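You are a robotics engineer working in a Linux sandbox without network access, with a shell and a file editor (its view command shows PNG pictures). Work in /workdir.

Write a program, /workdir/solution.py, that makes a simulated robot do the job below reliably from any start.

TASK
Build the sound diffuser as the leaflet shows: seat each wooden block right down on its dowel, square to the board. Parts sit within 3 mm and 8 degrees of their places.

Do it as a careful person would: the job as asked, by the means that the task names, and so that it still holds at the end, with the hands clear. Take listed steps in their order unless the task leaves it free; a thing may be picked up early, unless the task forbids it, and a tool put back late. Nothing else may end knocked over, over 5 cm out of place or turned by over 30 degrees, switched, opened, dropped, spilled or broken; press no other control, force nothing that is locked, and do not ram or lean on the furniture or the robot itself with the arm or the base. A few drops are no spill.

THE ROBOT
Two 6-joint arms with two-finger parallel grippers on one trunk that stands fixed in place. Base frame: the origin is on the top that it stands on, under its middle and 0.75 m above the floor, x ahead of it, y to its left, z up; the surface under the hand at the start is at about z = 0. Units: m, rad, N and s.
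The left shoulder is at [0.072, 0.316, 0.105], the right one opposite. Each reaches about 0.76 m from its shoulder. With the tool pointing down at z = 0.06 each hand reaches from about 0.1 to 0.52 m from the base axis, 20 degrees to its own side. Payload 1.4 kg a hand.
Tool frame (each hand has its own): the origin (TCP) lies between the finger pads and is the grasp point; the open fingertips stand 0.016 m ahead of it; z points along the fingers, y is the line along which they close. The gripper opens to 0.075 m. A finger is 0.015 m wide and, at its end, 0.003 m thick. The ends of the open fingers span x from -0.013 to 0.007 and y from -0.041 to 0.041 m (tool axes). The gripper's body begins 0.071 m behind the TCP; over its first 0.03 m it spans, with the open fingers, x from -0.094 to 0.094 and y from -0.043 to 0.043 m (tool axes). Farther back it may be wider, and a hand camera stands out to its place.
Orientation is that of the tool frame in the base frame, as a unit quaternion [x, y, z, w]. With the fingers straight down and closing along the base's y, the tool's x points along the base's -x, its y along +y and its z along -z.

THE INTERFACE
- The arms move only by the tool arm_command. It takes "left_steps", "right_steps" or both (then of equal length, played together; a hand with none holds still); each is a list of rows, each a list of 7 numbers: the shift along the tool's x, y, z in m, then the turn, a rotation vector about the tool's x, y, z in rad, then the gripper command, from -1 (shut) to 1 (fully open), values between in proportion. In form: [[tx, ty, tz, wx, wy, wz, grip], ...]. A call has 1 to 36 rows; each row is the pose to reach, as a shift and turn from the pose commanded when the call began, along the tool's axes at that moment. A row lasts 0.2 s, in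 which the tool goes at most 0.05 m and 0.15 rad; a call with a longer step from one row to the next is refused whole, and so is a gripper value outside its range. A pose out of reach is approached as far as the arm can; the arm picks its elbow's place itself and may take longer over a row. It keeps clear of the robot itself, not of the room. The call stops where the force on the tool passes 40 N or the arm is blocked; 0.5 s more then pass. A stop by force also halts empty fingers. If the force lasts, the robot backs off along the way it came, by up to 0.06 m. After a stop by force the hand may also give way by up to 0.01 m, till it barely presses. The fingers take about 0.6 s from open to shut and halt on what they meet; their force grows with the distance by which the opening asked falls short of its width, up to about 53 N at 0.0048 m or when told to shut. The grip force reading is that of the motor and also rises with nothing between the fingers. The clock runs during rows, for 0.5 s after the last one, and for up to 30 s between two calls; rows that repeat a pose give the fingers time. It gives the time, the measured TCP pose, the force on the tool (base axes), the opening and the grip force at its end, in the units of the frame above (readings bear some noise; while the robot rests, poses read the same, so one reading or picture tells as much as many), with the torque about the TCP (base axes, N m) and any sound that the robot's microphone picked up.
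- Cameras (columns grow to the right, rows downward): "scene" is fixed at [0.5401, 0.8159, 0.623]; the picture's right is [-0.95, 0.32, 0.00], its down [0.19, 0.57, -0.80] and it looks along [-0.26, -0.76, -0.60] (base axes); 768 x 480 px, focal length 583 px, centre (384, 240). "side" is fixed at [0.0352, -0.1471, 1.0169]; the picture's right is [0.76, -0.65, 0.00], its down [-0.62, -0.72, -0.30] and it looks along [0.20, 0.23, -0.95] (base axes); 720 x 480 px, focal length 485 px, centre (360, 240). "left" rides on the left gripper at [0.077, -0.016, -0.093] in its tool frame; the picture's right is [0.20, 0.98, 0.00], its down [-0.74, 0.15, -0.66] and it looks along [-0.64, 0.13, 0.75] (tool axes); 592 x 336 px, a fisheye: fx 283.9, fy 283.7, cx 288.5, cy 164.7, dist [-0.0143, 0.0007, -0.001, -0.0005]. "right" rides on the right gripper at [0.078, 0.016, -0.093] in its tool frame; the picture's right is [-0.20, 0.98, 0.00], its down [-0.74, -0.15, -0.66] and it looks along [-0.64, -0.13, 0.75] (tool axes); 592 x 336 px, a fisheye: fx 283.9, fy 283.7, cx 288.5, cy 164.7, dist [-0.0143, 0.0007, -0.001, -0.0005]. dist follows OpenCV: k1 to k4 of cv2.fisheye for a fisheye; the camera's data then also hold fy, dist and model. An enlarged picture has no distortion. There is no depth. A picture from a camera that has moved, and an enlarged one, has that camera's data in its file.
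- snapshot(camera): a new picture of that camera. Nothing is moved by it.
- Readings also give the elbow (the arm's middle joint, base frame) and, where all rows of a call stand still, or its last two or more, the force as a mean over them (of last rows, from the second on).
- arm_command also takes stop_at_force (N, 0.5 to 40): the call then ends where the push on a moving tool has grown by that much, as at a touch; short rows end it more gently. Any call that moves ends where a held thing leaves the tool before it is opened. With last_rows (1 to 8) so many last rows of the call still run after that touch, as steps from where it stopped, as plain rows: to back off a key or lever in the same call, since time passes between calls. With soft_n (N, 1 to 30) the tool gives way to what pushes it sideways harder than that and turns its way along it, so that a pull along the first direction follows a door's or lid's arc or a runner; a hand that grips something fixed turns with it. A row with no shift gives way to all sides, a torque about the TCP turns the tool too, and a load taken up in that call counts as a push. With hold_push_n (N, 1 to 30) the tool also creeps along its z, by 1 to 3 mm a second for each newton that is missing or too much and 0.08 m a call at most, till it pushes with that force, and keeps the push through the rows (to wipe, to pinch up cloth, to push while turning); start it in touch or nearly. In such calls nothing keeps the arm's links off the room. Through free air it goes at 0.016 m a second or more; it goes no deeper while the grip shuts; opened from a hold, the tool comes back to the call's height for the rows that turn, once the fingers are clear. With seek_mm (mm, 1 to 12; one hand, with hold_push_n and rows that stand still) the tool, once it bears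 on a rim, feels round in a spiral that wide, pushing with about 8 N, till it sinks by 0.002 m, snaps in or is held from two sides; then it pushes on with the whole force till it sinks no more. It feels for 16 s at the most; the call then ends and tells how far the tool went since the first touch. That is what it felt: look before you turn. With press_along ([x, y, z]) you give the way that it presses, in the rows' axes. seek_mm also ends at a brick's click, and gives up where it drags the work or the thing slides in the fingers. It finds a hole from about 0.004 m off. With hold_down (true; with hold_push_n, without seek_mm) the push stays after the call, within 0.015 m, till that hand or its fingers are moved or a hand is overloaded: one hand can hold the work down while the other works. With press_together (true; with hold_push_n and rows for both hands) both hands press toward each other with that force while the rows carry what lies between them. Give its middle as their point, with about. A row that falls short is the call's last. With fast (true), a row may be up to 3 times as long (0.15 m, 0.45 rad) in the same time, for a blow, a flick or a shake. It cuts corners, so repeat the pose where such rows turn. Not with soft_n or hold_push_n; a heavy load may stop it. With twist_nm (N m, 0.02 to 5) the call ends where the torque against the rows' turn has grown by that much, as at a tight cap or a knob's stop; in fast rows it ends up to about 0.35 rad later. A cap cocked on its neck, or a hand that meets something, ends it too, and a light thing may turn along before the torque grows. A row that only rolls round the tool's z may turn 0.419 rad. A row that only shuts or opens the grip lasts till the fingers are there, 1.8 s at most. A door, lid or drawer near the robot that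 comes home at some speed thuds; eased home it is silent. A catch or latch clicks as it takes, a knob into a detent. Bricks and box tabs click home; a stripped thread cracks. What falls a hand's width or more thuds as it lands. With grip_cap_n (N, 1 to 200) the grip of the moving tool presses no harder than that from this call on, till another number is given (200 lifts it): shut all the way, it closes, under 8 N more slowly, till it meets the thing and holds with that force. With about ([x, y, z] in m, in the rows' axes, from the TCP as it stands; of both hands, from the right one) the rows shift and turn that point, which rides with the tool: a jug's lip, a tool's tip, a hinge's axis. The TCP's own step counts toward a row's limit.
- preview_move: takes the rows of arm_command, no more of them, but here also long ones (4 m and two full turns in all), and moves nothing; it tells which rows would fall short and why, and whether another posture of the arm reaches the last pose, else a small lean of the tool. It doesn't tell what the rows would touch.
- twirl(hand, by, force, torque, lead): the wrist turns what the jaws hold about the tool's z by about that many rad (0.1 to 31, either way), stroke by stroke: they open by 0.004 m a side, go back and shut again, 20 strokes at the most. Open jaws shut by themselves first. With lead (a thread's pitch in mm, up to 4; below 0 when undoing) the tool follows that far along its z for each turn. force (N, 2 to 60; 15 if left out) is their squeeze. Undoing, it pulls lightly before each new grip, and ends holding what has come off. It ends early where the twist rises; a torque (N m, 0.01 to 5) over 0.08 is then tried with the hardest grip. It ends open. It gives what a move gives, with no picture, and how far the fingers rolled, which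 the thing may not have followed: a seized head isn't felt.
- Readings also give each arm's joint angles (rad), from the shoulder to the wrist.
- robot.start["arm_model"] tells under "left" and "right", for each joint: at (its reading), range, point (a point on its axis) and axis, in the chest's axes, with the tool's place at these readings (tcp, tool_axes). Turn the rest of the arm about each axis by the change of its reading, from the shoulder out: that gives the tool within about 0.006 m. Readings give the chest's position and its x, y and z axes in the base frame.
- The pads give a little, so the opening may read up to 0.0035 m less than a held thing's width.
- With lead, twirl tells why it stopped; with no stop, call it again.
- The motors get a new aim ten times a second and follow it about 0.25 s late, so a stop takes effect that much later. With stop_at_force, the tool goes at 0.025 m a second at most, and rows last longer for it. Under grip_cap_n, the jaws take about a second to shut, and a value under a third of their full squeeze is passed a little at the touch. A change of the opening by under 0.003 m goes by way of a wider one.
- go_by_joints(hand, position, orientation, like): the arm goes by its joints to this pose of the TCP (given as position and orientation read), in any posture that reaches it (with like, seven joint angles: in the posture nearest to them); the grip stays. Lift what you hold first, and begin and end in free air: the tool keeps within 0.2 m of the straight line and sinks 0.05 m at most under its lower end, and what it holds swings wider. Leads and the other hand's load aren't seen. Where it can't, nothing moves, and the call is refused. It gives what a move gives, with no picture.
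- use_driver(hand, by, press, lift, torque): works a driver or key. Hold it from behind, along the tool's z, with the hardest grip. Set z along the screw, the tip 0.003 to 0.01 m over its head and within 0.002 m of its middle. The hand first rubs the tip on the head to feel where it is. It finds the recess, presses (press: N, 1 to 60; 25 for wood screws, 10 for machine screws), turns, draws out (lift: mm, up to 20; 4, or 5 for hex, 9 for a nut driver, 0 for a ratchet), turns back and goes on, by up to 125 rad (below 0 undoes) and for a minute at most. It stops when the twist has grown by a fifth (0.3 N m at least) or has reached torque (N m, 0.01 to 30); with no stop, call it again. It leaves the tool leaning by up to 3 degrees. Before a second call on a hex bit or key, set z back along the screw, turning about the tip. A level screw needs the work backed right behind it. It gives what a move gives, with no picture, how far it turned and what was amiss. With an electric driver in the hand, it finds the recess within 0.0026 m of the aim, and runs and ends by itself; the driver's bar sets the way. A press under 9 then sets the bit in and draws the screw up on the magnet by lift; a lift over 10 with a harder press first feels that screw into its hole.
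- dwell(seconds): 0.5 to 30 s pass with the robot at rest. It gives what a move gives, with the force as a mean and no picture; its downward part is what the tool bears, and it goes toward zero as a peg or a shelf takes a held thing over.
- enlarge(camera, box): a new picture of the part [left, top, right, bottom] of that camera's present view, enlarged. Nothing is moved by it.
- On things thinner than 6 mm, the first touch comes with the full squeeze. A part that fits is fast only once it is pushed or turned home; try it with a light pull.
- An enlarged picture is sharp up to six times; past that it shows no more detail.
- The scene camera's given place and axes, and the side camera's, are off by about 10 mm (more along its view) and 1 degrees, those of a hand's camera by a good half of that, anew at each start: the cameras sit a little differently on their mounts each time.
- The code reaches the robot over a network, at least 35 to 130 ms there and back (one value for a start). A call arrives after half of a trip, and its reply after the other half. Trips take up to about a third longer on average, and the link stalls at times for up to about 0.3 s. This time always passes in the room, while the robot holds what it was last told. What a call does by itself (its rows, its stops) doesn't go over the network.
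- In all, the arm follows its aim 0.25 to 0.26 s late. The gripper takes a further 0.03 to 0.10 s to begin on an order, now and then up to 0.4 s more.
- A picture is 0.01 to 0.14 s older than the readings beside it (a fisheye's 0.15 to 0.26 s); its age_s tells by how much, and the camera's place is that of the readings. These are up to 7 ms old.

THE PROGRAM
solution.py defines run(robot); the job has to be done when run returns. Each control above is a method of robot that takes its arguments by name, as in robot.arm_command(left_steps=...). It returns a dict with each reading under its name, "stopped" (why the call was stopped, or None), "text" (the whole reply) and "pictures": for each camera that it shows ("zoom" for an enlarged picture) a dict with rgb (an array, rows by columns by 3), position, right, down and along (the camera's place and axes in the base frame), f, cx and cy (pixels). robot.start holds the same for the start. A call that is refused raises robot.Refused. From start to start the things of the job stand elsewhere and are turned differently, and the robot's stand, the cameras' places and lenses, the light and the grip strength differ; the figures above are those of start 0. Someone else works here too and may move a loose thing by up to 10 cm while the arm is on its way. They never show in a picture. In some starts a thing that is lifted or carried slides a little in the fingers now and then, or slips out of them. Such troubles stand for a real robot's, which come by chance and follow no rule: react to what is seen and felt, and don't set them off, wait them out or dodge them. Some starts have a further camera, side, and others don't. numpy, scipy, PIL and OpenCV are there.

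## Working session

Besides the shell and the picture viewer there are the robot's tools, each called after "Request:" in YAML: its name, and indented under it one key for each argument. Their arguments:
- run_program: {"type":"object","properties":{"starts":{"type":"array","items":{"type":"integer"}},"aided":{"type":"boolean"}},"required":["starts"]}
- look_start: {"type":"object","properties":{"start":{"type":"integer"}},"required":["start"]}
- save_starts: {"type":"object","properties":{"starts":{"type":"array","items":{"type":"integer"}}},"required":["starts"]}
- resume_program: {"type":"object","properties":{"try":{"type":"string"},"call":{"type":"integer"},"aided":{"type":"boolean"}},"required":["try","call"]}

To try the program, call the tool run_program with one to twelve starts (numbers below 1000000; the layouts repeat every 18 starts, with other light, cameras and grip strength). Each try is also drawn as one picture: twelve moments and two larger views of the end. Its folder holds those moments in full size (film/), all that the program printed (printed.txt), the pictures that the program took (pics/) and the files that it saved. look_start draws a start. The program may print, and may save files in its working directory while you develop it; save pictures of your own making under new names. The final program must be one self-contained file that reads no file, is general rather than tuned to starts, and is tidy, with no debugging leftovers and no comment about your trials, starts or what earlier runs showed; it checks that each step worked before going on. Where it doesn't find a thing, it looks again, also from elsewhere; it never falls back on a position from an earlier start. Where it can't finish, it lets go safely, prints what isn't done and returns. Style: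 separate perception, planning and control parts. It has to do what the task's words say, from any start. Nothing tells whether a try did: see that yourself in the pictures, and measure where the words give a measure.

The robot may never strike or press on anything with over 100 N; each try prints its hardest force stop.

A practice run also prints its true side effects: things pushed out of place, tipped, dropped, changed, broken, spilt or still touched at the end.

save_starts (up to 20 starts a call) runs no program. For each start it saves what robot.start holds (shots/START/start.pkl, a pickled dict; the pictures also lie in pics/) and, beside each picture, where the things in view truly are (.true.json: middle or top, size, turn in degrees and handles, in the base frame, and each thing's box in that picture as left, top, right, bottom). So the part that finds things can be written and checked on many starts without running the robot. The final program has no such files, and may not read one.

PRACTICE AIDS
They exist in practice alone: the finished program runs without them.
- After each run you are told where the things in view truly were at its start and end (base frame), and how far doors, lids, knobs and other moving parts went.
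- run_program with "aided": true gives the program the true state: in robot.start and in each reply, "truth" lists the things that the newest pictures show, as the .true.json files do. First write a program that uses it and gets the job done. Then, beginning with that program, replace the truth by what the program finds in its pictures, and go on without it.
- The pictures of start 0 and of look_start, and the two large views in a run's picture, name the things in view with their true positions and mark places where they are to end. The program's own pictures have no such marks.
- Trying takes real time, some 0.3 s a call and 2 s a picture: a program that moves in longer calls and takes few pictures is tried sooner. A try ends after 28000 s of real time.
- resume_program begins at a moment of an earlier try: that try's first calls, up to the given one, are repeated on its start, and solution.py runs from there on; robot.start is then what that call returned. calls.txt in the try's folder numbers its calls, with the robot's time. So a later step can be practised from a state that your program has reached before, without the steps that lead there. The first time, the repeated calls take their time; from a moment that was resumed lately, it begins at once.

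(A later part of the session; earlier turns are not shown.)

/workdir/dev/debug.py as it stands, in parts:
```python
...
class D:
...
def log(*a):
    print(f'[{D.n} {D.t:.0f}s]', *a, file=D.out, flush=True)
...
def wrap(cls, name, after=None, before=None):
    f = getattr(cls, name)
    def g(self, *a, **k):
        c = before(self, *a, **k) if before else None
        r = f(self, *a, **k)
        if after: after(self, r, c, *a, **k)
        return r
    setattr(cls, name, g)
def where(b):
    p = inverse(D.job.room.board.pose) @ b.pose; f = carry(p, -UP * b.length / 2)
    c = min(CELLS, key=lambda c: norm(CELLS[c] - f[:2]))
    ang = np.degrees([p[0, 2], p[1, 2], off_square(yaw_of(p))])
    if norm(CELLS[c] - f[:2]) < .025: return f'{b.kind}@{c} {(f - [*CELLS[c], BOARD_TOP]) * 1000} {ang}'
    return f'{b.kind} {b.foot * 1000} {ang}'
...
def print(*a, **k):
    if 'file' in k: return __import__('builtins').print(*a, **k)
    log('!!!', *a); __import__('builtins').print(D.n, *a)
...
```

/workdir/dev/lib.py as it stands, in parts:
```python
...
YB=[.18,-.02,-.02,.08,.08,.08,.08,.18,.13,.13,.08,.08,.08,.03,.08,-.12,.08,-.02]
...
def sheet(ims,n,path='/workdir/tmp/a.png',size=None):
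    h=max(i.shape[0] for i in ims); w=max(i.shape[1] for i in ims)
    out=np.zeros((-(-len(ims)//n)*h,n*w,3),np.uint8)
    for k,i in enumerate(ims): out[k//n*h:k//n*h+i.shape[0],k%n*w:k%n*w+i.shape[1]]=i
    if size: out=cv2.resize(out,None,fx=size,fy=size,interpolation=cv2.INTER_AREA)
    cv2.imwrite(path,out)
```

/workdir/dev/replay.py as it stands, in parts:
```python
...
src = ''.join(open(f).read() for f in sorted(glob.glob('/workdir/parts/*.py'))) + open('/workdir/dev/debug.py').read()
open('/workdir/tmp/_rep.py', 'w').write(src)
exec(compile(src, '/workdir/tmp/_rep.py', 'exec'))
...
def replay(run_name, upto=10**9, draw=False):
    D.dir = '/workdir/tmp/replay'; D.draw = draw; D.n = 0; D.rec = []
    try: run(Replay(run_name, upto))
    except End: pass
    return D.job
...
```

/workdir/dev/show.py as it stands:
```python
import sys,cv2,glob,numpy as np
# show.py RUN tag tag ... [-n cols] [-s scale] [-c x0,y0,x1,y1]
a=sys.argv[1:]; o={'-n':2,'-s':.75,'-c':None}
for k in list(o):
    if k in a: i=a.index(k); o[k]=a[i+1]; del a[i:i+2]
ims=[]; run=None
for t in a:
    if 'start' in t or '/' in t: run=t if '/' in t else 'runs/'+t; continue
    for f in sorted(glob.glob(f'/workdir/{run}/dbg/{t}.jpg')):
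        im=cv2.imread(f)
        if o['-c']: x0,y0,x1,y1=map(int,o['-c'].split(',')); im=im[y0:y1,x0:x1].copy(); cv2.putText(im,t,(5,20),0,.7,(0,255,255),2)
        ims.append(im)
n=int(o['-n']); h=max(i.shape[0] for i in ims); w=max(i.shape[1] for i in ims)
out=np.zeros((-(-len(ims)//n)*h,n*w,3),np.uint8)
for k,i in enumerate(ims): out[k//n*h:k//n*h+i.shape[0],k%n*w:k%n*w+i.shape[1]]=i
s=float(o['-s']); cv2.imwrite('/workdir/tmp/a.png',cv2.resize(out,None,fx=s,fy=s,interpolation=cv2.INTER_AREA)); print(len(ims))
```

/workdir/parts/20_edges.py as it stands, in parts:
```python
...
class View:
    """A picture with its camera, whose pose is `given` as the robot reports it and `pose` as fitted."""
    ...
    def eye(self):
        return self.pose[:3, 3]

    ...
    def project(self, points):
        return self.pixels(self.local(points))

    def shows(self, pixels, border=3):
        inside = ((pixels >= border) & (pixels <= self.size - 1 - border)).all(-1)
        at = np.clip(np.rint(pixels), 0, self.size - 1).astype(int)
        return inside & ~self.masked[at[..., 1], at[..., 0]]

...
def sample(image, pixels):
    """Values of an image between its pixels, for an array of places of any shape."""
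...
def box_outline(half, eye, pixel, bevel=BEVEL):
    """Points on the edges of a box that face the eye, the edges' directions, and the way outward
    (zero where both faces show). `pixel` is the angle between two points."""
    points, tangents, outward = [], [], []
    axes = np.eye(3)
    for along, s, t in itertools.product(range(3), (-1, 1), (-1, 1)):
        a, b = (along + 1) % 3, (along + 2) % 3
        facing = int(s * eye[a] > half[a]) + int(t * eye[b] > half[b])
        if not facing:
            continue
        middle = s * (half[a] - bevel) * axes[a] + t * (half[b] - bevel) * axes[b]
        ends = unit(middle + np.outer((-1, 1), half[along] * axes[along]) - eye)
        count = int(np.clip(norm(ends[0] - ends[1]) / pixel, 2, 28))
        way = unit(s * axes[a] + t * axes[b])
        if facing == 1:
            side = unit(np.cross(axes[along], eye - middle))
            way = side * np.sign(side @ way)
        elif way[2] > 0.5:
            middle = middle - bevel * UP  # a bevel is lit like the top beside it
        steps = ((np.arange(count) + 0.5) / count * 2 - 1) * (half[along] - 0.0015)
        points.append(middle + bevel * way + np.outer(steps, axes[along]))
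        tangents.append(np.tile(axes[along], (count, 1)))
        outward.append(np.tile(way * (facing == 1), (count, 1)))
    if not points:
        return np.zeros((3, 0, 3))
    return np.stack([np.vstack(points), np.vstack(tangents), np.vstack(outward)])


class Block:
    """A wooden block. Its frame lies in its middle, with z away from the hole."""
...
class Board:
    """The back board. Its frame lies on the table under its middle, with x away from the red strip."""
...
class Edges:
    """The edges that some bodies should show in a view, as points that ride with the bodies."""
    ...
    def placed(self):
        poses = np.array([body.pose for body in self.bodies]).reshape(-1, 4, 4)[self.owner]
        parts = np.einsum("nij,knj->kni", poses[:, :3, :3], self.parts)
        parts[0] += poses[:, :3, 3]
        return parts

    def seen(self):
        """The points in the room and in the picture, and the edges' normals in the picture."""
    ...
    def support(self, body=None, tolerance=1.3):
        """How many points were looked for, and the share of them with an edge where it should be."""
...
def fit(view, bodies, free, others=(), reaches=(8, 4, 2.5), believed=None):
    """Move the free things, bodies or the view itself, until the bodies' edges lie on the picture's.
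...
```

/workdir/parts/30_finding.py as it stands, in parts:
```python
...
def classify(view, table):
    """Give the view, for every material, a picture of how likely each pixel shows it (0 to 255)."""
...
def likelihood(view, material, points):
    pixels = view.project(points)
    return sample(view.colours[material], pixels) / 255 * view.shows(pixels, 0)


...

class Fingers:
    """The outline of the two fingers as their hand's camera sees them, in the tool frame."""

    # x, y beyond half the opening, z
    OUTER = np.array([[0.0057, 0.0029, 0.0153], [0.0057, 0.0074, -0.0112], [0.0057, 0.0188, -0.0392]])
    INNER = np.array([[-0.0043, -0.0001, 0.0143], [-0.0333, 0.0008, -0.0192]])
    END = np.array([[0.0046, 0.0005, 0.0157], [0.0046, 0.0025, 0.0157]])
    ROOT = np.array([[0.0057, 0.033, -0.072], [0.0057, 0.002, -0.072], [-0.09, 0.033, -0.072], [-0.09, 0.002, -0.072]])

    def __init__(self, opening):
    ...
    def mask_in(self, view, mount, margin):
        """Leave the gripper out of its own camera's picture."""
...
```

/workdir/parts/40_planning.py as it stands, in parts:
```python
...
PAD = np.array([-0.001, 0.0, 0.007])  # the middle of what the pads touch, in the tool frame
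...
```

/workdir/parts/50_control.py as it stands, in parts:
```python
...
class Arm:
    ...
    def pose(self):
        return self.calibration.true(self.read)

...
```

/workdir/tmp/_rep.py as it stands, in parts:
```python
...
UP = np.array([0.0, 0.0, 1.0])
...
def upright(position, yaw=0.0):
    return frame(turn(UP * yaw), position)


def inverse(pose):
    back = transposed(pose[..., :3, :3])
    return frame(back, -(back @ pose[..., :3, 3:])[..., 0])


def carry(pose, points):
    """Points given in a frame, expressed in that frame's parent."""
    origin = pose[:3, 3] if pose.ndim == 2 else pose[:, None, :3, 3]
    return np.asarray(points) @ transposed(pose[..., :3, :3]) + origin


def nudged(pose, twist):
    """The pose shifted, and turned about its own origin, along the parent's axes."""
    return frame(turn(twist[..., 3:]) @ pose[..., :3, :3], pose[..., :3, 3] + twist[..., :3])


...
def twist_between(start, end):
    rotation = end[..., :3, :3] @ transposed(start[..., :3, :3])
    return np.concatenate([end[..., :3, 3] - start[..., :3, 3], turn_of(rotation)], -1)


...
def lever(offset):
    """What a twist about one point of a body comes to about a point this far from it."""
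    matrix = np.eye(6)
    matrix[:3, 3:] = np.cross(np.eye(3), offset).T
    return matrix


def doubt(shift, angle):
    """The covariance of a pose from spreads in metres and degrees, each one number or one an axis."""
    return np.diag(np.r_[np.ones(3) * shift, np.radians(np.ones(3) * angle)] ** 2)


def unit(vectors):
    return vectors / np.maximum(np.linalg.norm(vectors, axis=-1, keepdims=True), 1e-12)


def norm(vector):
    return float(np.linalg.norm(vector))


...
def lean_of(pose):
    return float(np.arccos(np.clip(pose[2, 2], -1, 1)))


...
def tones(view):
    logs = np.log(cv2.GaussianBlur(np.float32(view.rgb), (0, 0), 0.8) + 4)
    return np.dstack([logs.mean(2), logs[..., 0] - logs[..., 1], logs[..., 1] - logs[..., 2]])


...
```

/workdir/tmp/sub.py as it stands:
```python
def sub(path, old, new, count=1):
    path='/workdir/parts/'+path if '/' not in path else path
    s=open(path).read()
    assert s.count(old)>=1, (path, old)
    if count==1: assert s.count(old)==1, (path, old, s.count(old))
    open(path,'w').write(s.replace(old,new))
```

```bash
cd /workdir && python3 dev/show.py 010_start29 339 343 010_start18 350 357 -n 2 -s 1 -c 250,100,950,672 && python3 - <<'EOF'
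import pickle,numpy as np
for run,ns in (('010_start29',[336,339,343,349,352,359,363,366,372,377,380,387,392]),('010_start18',[347,350,357,363,369,376,382,388,394,411])):
    s,rec=pickle.load(open(f'runs/{run}/rec.pkl','rb'))
    yb={'010_start29':.08,'010_start18':.18}[run]
    for n in ns:
        t=[t for t in rec[n-1][2]['truth'] if 'longest' in t['name'] and abs(t['centre'][0]-.349)<.03 and abs(t['centre'][1]-yb-.021)<.03]
        print(run,n,[(np.round((np.array(x['centre'])-[.3492,yb+.0208,.0705])*1000,1),x['yaw'],x['tilt']) for x in t])
EOF
```

```text
4
010_start29 336 []
010_start29 339 [(array([10.8, 12.2, 76.5]), 89.0, 0)]
010_start29 343 [(array([-0.2, -0.8, 60.5]), 90.0, 0)]
010_start29 349 [(array([ 2.8,  0.2, 59.5]), 89.0, 2)]
010_start29 352 [(array([ 2.8,  1.2, 59.5]), 90.0, 2)]
010_start29 359 [(array([ 1.8,  1.2, 58.5]), 89.0, 1)]
010_start29 363 [(array([ 2.8,  1.2, 59.5]), 90.0, 1)]
010_start29 366 [(array([ 6.8,  3.2, 58.5]), 89.0, 2)]
010_start29 372 [(array([ 2.8,  2.2, 58.5]), 90.0, 1)]
010_start29 377 [(array([ 0.8,  3.2, 58.5]), 89.0, 3)]
010_start29 380 [(array([ 7.8,  5.2, 58.5]), 90.0, 3)]
010_start29 387 [(array([ 7.8,  3.2, 57.5]), 90.0, 2)]
010_start29 392 [(array([ 8.8,  1.2, 58.5]), 90.0, 3)]
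010_start18 347 []
010_start18 350 [(array([ 9.8, 12.2, 66.5]), -91.0, 1)]
010_start18 357 [(array([ 4.8,  3.2, 54.5]), -90.0, 1)]
010_start18 363 [(array([ 4.8,  0.2, 54.5]), -90.0, 1)]
010_start18 369 [(array([ 1.8, -2.8, 54.5]), -91.0, 3)]
010_start18 376 [(array([-4.2, -1.8, 48.5]), -89.0, 2)]
010_start18 382 [(array([-4.2, -0.8, 47.5]), -90.0, 1)]
010_start18 388 [(array([-4.2, -0.8, 48.5]), -90.0, 1)]
010_start18 394 [(array([-1.2, -0.8,  9.5]), -90.0, 1)]
010_start18 411 [(array([-0.2, -0.8, 10.5]), -90.0, 1)]
```

View /workdir/tmp/a.png

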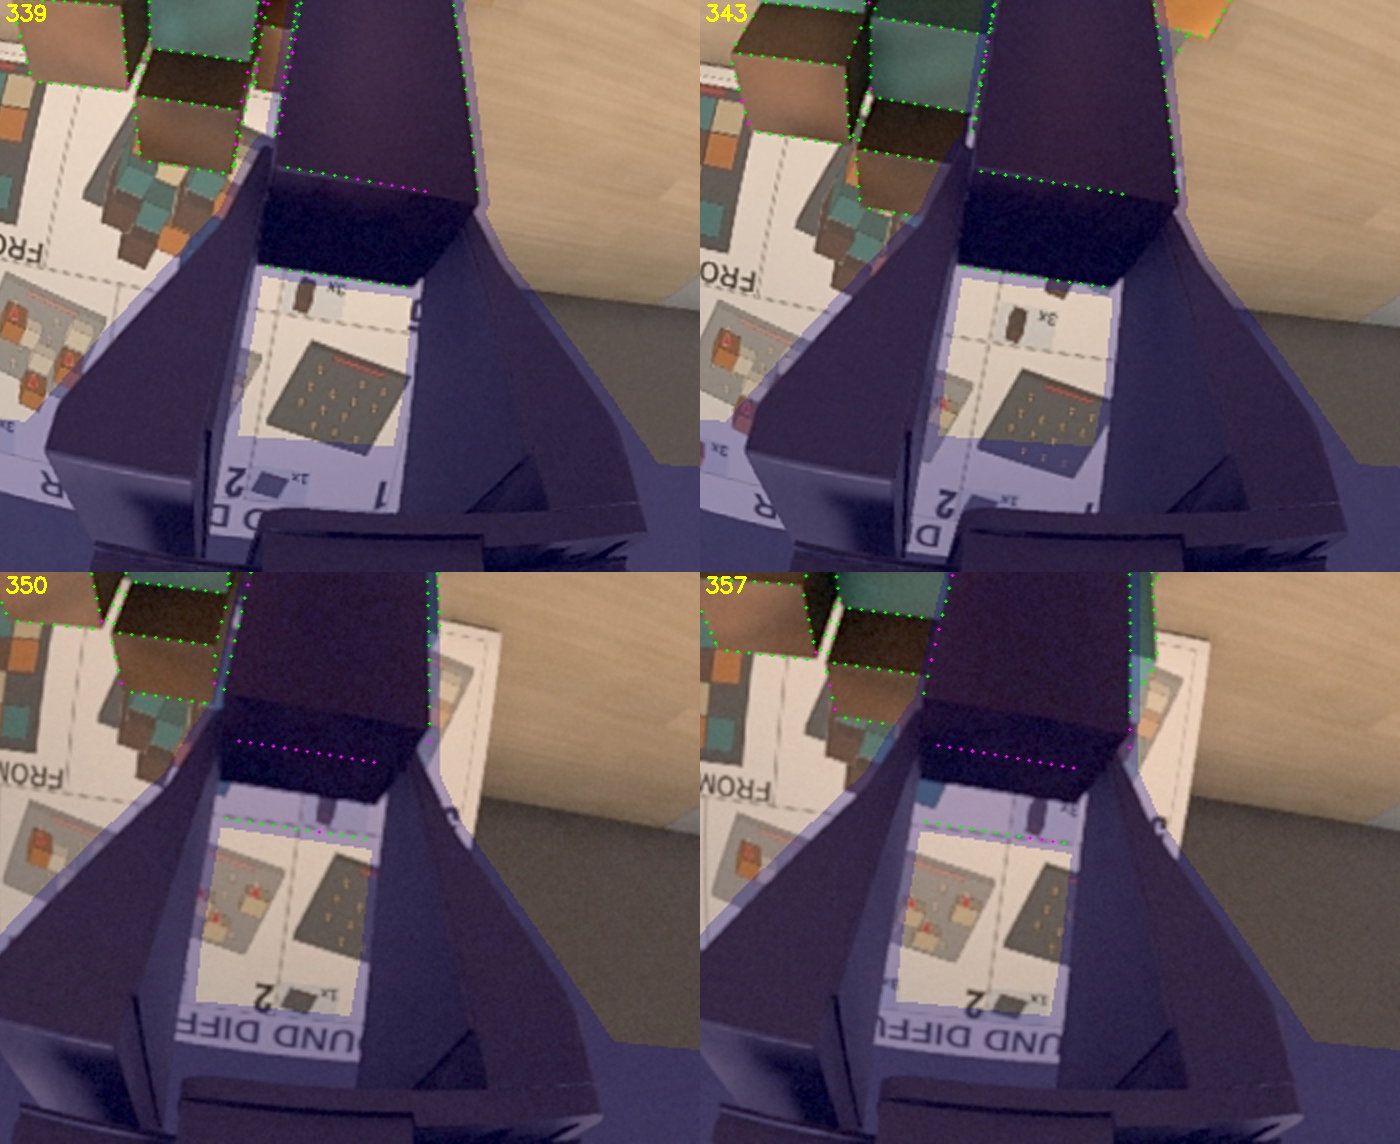

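```bash
cd /workdir && cat >> dev/debug.py <<'EOF'
D.loads = []
def dump_load(eyes, arm, view):
    held = arm.held; board = eyes.room.board.pose
    truth = [t for t in D.truth or [] if t['name'].startswith(held.kind + ' wooden')]
    D.loads.append(dict(n=D.n, side=arm.side, kind=held.kind, mount=arm.mount, opening=arm.opening, first=arm.first_grip, grip=arm.grip, plan=D.move.grip, board=board, truth=truth, tone=eyes.tones[arm.side], fresh=D.fresh, blocks=[(b.kind, b.pose) for b in eyes.room.blocks]))
    D.fresh = False
def after_look2(eyes, r, c, arm, *a, **k):
    if D.loads and D.loads[-1]['n'] == D.n: D.loads[-1].update(pose=D.view.pose, after=arm.grip, located=r is not None)
def fresh(*a): D.fresh = True
wrap(Eyes, 'measure_load', None, dump_load); wrap(Eyes, 'look', after_look2); wrap(Job, 'take', None, fresh)
_run2 = run
def run(robot):
    try: _run2(robot)
    finally: pickle.dump(D.loads, open(D.dir + '/loads.pkl', 'wb'))
EOF
sed -i "s#D.dir = '/workdir/tmp/replay';#D.dir = '/workdir/tmp/replay/' + run_name;#" dev/replay.py
sed -i "s#open('/workdir/tmp/_rep.py', 'w').write(src)#open('/workdir/tmp/_rep.py', 'w').write(src); os.environ.setdefault('OMP_NUM_THREADS', '1')#" dev/replay.py
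rm -rf tmp/replay; time (printf '%s\n' 18 20 22 25 27 29 35 | xargs -P2 -I{} sh -c 'echo {} $(python3 dev/replay.py 010_start{} | tail -1)')
```

```text
18 calls 510 peak MB 354.80078125
20 calls 379 peak MB 335.828125
22 calls 360 peak MB 333.74609375
25 calls 314 peak MB 332.25
27 calls 359 peak MB 331.875
29 calls 432 peak MB 347.60546875
35 calls 402 peak MB 346.50390625
real	5m57.764s
user	10m18.484s
sys	0m2.403s
```

```bash
cd /workdir && cat > dev/loadset.py <<'EOF'
import sys; sys.path.insert(0,'/workdir/dev')
from lib import *
def gather(runs):
    out=[]
    for run in runs:
        n0=int(run.split('start')[1])
        f=f'/workdir/runs/{run}/loads.pkl'
        if not os.path.exists(f): f=f'/workdir/tmp/replay/{run}/loads.pkl'
        s,rec=pickle.load(open(f'/workdir/runs/{run}/rec.pkl','rb'))
        tb=upright([.32 if n0%18==13 else .37,YB[n0%18],0])
        for L in pickle.load(open(f,'rb')):
            if 'pose' not in L: continue
            L['run']=run; L['picture']=rec[L['n']-1][2]['pictures'][L['side']]
            tool=L['pose']@inverse(L['mount']); est=tool@inverse(L['after'])
            ts=[(carry(L['board']@inverse(tb),np.array(t['centre'])),t) for t in L['truth']]
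            ts=[t for t in ts if norm(t[0]-est[:3,3])<.025]
            L['true']=ts[0][0] if ts else None; L['ttilt']=ts[0][1]['tilt'] if ts else None; L['tool']=tool
            out.append(L)
    return out
if __name__=='__main__':
    data=gather(sys.argv[1:]); pickle.dump(data,open('/workdir/tmp/loads.pkl','wb')); print(len(data))
    for L in data:
        if L['true'] is None: print(L['run'],L['n'],'no truth'); continue
        est=L['tool']@inverse(L['after']); e=(est[:3,3]-L['true'])*1000
        if np.abs(e).max()>1.7: print(L['run'],L['n'],L['kind'],'fresh'*L['fresh'],e.round(1),'tilt est %.1f true %s'%(np.degrees(lean_of(est)),L['ttilt']))
EOF
python3 dev/loadset.py 010_start{18,20,22,25,27,29,35} | awk '{k=$1$3; if(k!=p){c=0}; p=k; if(c++<4) print}' | head -70
```

```text
362
010_start18 266 long  [-2.2  0.   1.2] tilt est 1.5 true 0
010_start18 350 longest  [-0.3  0.5  8.9] tilt est 0.5 true 1
010_start18 357 longest  [ 1.2  0.6 10.4] tilt est 1.4 true 1
010_start18 363 longest  [-1.7  0.2 11.9] tilt est 7.0 true 1
010_start18 369 longest  [ 2.4 -0.1 10.8] tilt est 0.8 true 3
010_start20 277 longest fresh [ 1.1  1.7 -0.5] tilt est 0.6 true 0
010_start20 281 longest  [ 1.2 -0.8  6.7] tilt est 1.0 true 1
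010_start20 288 longest  [-0.2 -0.2  5.5] tilt est 2.1 true 1
010_start20 292 longest  [-1.7  0.6  3.9] tilt est 4.0 true 2
010_start25 73 short fresh [ 0.2 -1.8 -0.2] tilt est 0.3 true 0
010_start25 296 longest fresh [ 1.7  1.4 -0.2] tilt est 0.5 true 0
010_start29 343 longest  [-2.4 -0.7  2. ] tilt est 1.3 true 0
010_start29 349 longest  [-3.  -1.3  0.9] tilt est 0.5 true 2
010_start29 352 longest  [-3.2 -1.7  1.6] tilt est 0.2 true 2
010_start29 359 longest  [-2.1 -0.8  1.9] tilt est 0.2 true 1
010_start35 121 short  [-3.4  0.1  1.9] tilt est 0.7 true 1
010_start35 383 longest fresh [-0.2  1.9 -0.3] tilt est 0.5 true 0
```

```bash
cd /workdir && cat > tmp/showloads.py <<'EOF'
import sys; sys.path.insert(0,'/workdir/dev')
from lib import *
data=pickle.load(open('/workdir/tmp/loads.pkl','rb'))
want=[tuple(a.split(':')) for a in sys.argv[1:]]
ims=[]
for r,n in want:
    for L in data:
        if L['run'].endswith('start'+r) and L['n']==int(n):
            v=View(L['picture']); v.pose=L['pose']
            im=cv2.resize((255*(v.rgb[...,::-1]/255)**.55).astype(np.uint8),None,fx=2,fy=2,interpolation=cv2.INTER_CUBIC)
            b=Block(L['kind'],L['tool']@inverse(L['after']))
            e=Edges(v,[b],spacing=14)
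            for p in e.seen()[1]: cv2.circle(im,tuple(np.rint(((p+.5)*2-.5)*8).astype(int).tolist()),8,(0,255,0),-1,cv2.LINE_AA,3)
            im=im[:520,360:820].copy(); cv2.putText(im,f"{r}:{n} t{np.degrees(np.arccos(-L['plan'][2,2])):.0f}",(5,510),0,.7,(0,255,255),2); ims.append(im)
sheet(ims,4,size=.85)
EOF
python3 tmp/showloads.py 18:347 18:266 20:277 20:281 29:336 29:343 35:121 25:296
```

```text
(no output)
```

View /workdir/tmp/a.png

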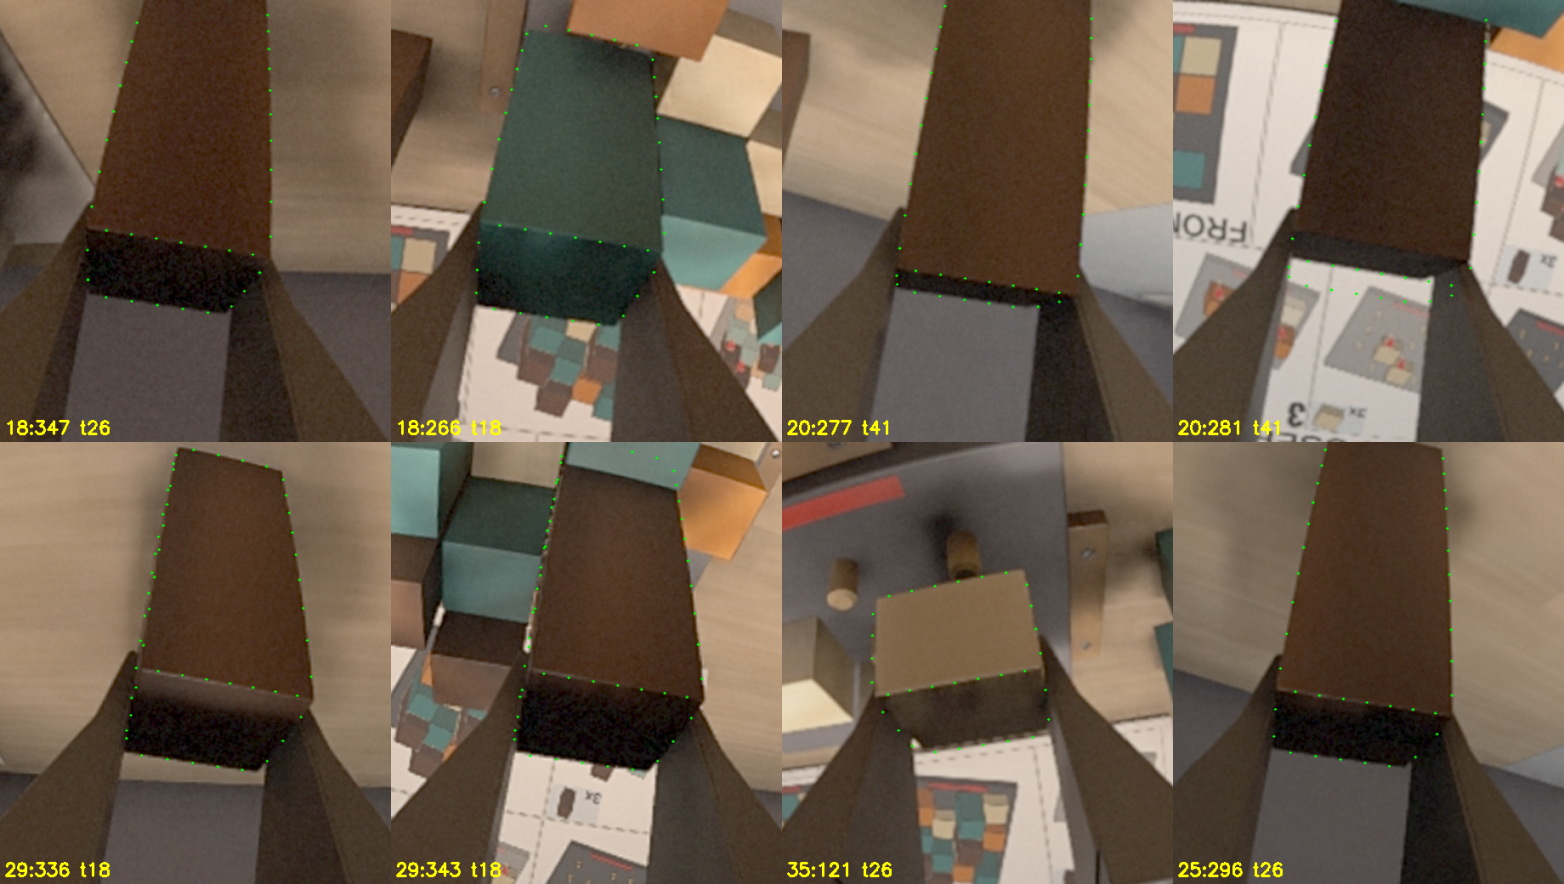

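```bash
cd /workdir && python3 - <<'EOF'
import sys; sys.path.insert(0,'/workdir/tmp')
from sub import sub
sub('20_edges.py','''        facing = int(s * eye[a] > half[a]) + int(t * eye[b] > half[b])
        if not facing:
            continue
''','''        heights = np.array([s * eye[a] - half[a], t * eye[b] - half[b]])
        facing = (heights > 0).sum()
        if facing == 0 or facing == 2 and heights.min() < 0.05 * heights.max():  # too near the outline to tell
            continue
''')
sub('30_finding.py','''class Fingers:
''','''def find_slide(view, block, pinch, others):
    """Where a held block is now if it has slid between the pads, as it does mostly downward; else None."""
    edges = Edges(view, [block], others, spacing=8)
    points, _, normals = edges.seen()
    across = np.abs(edges.placed()[1] @ pinch[:3, 1]) > 0.7  # only such edges tell much about a slide
    if across.sum() < 5:
        return None
    slides = np.array(list(itertools.product(np.arange(-8, 9) * 0.0007, np.arange(-5, 24) * 0.0007,
                                             np.radians(np.arange(-12, 13) * 0.8))))
    down = unit(np.cross(pinch[:3, 1], np.cross(-UP, pinch[:3, 1])))
    twists = slides @ block_diag([np.cross(down, pinch[:3, 1]), down], pinch[:3, 1])
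    moves = nudged(pinch, twists) @ inverse(pinch)
    pixels = view.project(carry(moves, points))
    logs = np.log(view.smooth + 12)
    change = np.linalg.norm(sample(logs, pixels + 1.6 * normals) - sample(logs, pixels - 1.6 * normals), axis=2)
    contrast = np.where(view.shows(pixels), np.tanh(change / 0.35), 0.6)
    unusual = np.abs(slides[:, 0]) / 0.05 + np.maximum(-slides[:, 1], 0) / 0.05 + np.abs(slides[:, 2]) / 1.2
    scores = contrast @ np.where(across, 1.0, 0.5) / (across.sum() + 0.5 * (~across).sum()) - unusual
    still = (np.abs(slides) < [0.001, 0.001, 0.001]).all(1)
    return moves[scores.argmax()] @ block.pose if scores.max() > scores[still].max() + 0.04 else None


class Fingers:
''')
EOF
cat > tmp/slide.py <<'EOF'
import sys; sys.path.insert(0,'/workdir/dev')
from lib import *
data=pickle.load(open('/workdir/tmp/loads.pkl','rb'))
rng=np.random.default_rng(int(sys.argv[1])); mode=sys.argv[2]
def prep(L):
    v=View(L['picture']); v.pose=L['pose']; Fingers(L['opening']).mask_in(v,L['mount'],.0015)
    return v,[Board(L['board'])]+[Block(k,p) for k,p in L['blocks']]
def fit_load(v,b,pinch,others,spread):
    to=lever(b.pose[:3,3]-pinch[:3,3])@block_diag(pinch[:3,:3],pinch[:3,:3])
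    return fit(v,[b],{b:to@spread@to.T},others,(4,2.5)).support()
t0=time.time(); bad=0; n=0; errs=[]
for L in data[int(sys.argv[3])::2]:
    if L['fresh']: ref=L; 
    v,others=prep(L); pinch=L['tool']@upright(PAD)
    est=L['tool']@inverse(L['after']); good=L['true'] is not None and np.abs(est[:3,3]-L['true']).max()<.0017
    if mode=='real':
        b=Block(L['kind'],L['tool']@inverse(L['first']))
        p=find_slide(v,b,pinch,others)
        if p is not None or not good:
            p0=b.pose
            if p is not None: b.pose=p
            s=fit_load(v,b,pinch,others,doubt([.0007,.0008,.0007],[.5,.5,.5]))
            print(L['run'],L['n'],L['kind'],'slid' if p is not None else 'still',(twist_between(p0,b.pose)*[1000,1000,1000,57,57,57]).round(1),'err',((b.pose[:3,3]-L['true'])*1000).round(1),'tilt %.1f/%d'%(np.degrees(lean_of(b.pose)),L['ttilt']),s)
    elif good and not L['fresh']:
        down=-est[:3,2]; side=np.cross(down,pinch[:3,1])
        sl=np.array([rng.normal()*.001,rng.uniform(.002,.012),np.radians(rng.normal()*1.5)])
        m=nudged(pinch,np.r_[-sl[0]*side-sl[1]*down,-sl[2]*pinch[:3,1]])@inverse(pinch)
        b=Block(L['kind'],m@est); p=find_slide(v,b,pinch,others)
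        if p is not None: b.pose=p
        s=fit_load(v,b,pinch,others,doubt([.0007,.0008,.0007],[.5,.5,.5]))
        e=(b.foot-Block(L['kind'],est).foot)*1000; n+=1; errs.append(np.abs(e).max())
        if np.abs(e).max()>2: bad+=1; print(L['run'],L['n'],L['kind'],'t%.0f'%np.degrees(np.arccos(-L['plan'][2,2])),(sl*[1000,1000,57]).round(1),'slid' if p is not None else 'still','foot err',e.round(1),s)
print(bad,n,np.percentile(errs or [0],[50,75,90]),time.time()-t0)
EOF
(python3 tmp/slide.py 0 real 0 > tmp/p1.txt &  python3 tmp/slide.py 0 real 1 > tmp/p2.txt; wait); sort tmp/p1.txt tmp/p2.txt | grep -v '^010_start18 \(3[6-9]\|4\)\|^010_start29 3[5-9]'
```

```text
0 0 [0. 0. 0.] 34.301164627075195
0 0 [0. 0. 0.] 35.49768424034119
010_start18 216 long slid [-0.1 -0.   1.1  0.6  0.9 -0. ] err [ 0.4 -1.   0.6] tilt 1.2/0 (71, 0.971830985915493)
010_start18 244 long slid [-0.3 -0.  -1.8 -0.2  1.   0.2] err [ 0.6 -0.2 -0.3] tilt 0.8/0 (72, 0.8888888888888888)
010_start18 266 long still [-1.2  0.2  0.6  0.1  1.3  0.3] err [-1.4  0.2  0.8] tilt 1.0/0 (67, 0.8507462686567164)
010_start18 350 longest slid [-0.  -0.2 -9.8 -0.2 -0.1 -0.2] err [-0.1  0.5 -0.3] tilt 0.3/1 (65, 1.0)
010_start18 357 longest slid [-1.5  0.1 -9.5 -0.1  1.5 -0. ] err [-0.2  0.2  0.5] tilt 0.8/1 (65, 0.9230769230769231)
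010_start18 56 short slid [-0.  -0.  -3.1 -0.   2.3 -0. ] err [-0.6 -0.4 -0.1] tilt 2.6/1 (56, 0.9821428571428571)
010_start20 140 medium slid [ 0.2  0.3  0.5  0.2  0.9 -0.1] err [-0.5  0.6 -0.4] tilt 0.9/0 (67, 0.9402985074626866)
010_start20 277 longest still [-0.4  0.1 -0.1 -0.8  0.4 -0.1] err [ 1.   1.6 -0.6] tilt 0.9/0 (60, 1.0)
010_start20 281 longest slid [-0.2  0.7 -1.8  0.7  0.1  0. ] err [ 1.2 -0.8  6.6] tilt 1.0/1 (59, 0.847457627118644)
010_start20 288 longest slid [-4.9  0.2 -4.3  0.4  8.  -0.2] err [-3.7 -0.1  2.2] tilt 7.6/1 (36, 0.8611111111111112)
010_start20 292 longest slid [-4.2  0.2 -3.3  0.2  5.6 -0.2] err [-4.1  0.7  2. ] tilt 5.8/2 (34, 0.8529411764705882)
010_start20 298 longest slid [-0.2  0.  -3.2  0.  -0.   0. ] err [-0.8  0.1  1.4] tilt 0.9/4 (41, 0.6585365853658537)
010_start20 304 longest slid [-2.3  0.4 -5.1  0.1  1.6  0.1] err [ 0.7 -0.7  0.1] tilt 1.7/1 (44, 0.9318181818181818)
010_start20 310 longest slid [-2.2 -0.2 -1.2 -0.   3.7 -0.2] err [ 0.3 -1.6  3.1] tilt 3.8/3 (48, 0.9791666666666666)
010_start20 316 longest slid [-1.6 -0.  -2.1  0.   2.4 -0.1] err [-0.5 -0.5  1. ] tilt 3.0/1 (31, 0.967741935483871)
010_start20 334 longest still [-0.  -0.4  0.1 -0.3  0.1 -0. ] err [ 0.8 -1.8 -0.5] tilt 0.3/0 (76, 1.0)
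010_start20 342 longest slid [-0.7  0.1  0.2  0.1  1.2 -0. ] err [-0.5 -0.7  0.9] tilt 1.2/0 (45, 0.9555555555555556)
010_start20 360 longest still [-0.2  0.2  0.  -0.  -0.1 -0. ] err [ 0.5  1.9 -0.5] tilt 0.1/0 (69, 0.8840579710144928)
010_start20 363 longest slid [-1.   0.5 -3.3  0.5  1.3 -0. ] err [0.9 0.  0.1] tilt 1.7/1 (68, 0.9852941176470589)
010_start20 74 short slid [-0.7  0.7  0.3 -0.   1.5 -0. ] err [-0.8  0.8  0. ] tilt 1.5/0 (57, 0.8596491228070176)
010_start22 102 short slid [ 0.2  0.1 -2.8  0.2 -0.1 -0.2] err [-0.4  0.5 -0.3] tilt 0.3/0 (50, 0.98)
010_start22 104 short slid [ 0.2  0.2 -2.8  0.2 -0.  -0.2] err [ 0.3  0.5 -0.5] tilt 0.2/1 (49, 0.9795918367346939)
010_start22 325 longest slid [-1.   0.3  0.4  0.2  1.4 -0. ] err [ 0.1  0.3 -0.1] tilt 1.4/0 (47, 0.9148936170212766)
010_start25 119 medium slid [ 0.  -0.1  0.2 -0.2  1.2  0. ] err [-0.1 -0.2 -0.4] tilt 1.4/0 (48, 1.0)
010_start25 296 longest still [-0.1 -0.2  0.3 -0.6  0.5  0. ] err [ 1.6  1.4 -0.2] tilt 0.8/0 (69, 1.0)
010_start25 73 short still [-0.   0.2  0.1  0.9  0.5  0. ] err [ 0.1 -1.7 -0.2] tilt 1.0/0 (53, 0.9811320754716981)
010_start27 168 medium slid [-0.4  0.5 -3.6  0.3  0.3  0. ] err [-0.4  0.1  0.8] tilt 0.7/1 (58, 1.0)
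010_start27 241 long slid [-1.8  0.4 -8.6  0.2  3.3  0.5] err [ 0.5  0.2 -0.3] tilt 3.5/3 (81, 0.8271604938271605)
010_start27 99 short slid [-0.2 -0.  -3.9 -0.  -0.1  0.2] err [-0.3 -0.4  0.3] tilt 0.1/2 (57, 0.9298245614035088)
010_start29 343 longest still [ 0.4  0.3 -0.1  0.   0.1 -0. ] err [0.9 0.9 0.5] tilt 0.1/0 (66, 0.8181818181818182)
010_start29 349 longest still [-0.1 -0.1 -0.  -0.2 -0.  -0.3] err [-3.2 -1.4  1. ] tilt 0.4/2 (66, 0.7424242424242424)
010_start29 52 short slid [-0.4  0.2  1.3 -0.4 -0.6  0. ] err [-0.5 -0.5  0.1] tilt 0.8/0 (35, 0.9142857142857143)
010_start35 121 short still [-0.5 -0.1  1.1 -0.  -0.4 -0. ] err [-1.   0.1  0.6] tilt 0.7/1 (50, 0.8)
010_start35 383 longest still [-0.3 -0.1  0.4 -0.3  0.4  0. ] err [-0.3  1.9 -0.3] tilt 0.5/0 (68, 0.9264705882352942)
```

```bash
cd /workdir && cat > tmp/heldcol.py <<'EOF'
import sys; sys.path.insert(0,'/workdir/dev')
from lib import *
data=pickle.load(open('/workdir/tmp/loads.pkl','rb'))
rows={}
for L in data:
    est=L['tool']@inverse(L['after'])
    if L['true'] is None or np.abs(est[:3,3]-L['true']).max()>.0017: continue
    v=View(L['picture']); v.pose=L['pose']; classify(v,L['tone']); T=tones(v)-L['tone']
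    b=Block(L['kind'],est); eye=carry(inverse(est),v.eye); a=int(abs(eye[1])>abs(eye[0])); s=np.sign(eye[a])
    top=np.array([[x,y,1] for x in (-.7,0,.7) for y in (-.5,0,.5)])*b.half
    side=np.array([[s,y,z] if a==0 else [y,s,z] for y in (-.6,0,.6) for z in (.3,.55,.8)])*b.half
    for nm,p in (('top',top),('side',side)):
        if nm=='top' and eye[2]<b.half[2]+.01: continue
        px=v.project(carry(est,p)); rows.setdefault((L['kind'],nm),[]).append(np.column_stack([sample(T,px),likelihood(v,L['kind'],carry(est,p))]))
for k,r in rows.items():
    r=np.vstack(r); print(k,len(r),*[np.percentile(r[:,i],[2,15,50,85,98]).round(2) for i in range(4)])
EOF
python3 tmp/heldcol.py
```

```text
('short', 'top') 576 [-2.76 -2.17 -1.71 -1.05 -0.04] [-0.11 -0.05  0.02  0.13  0.26] [-0.18 -0.02  0.08  0.19  0.31] [0.   0.02 0.17 0.48 0.89]
('short', 'side') 603 [-1.47 -1.12 -0.91 -0.7  -0.5 ] [-0.02  0.01  0.08  0.15  0.21] [0.03 0.11 0.2  0.28 0.4 ] [0.03 0.26 0.87 0.97 0.98]
('medium', 'top') 684 [-2.86 -2.5  -2.22 -1.88 -0.56] [0.23 0.36 0.47 0.59 0.72] [-0.2  -0.01  0.23  0.51  0.77] [0.   0.02 0.19 0.89 0.99]
('medium', 'side') 684 [-1.83 -1.64 -1.4  -1.17 -0.92] [-0.57  0.46  0.53  0.61  0.7 ] [-0.18  0.75  0.92  1.06  1.18] [0.   0.89 0.98 1.   1.  ]
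('long', 'top') 828 [-3.05 -2.8  -2.52 -2.08 -1.33] [-0.92 -0.71 -0.49 -0.32 -0.17] [-0.38 -0.3  -0.22 -0.14 -0.05] [0.04 0.13 0.4  0.82 0.99]
('long', 'side') 828 [-1.84 -1.67 -1.46 -1.25 -1.05] [-0.82 -0.73 -0.6  -0.44 -0.28] [-0.23 -0.17 -0.09  0.    0.12] [0.65 0.96 0.99 1.   1.  ]
('longest', 'top') 684 [-3.11 -2.93 -2.71 -2.38 -1.23] [-0.25 -0.11  0.    0.19  0.4 ] [-0.4  -0.29 -0.18 -0.07  0.07] [0.   0.   0.02 0.28 0.91]
('longest', 'side') 684 [-2.4  -2.17 -1.93 -1.71 -1.45] [0.01 0.17 0.29 0.39 0.49] [-0.1   0.03  0.17  0.27  0.38] [0.06 0.58 0.95 0.99 1.  ]
```

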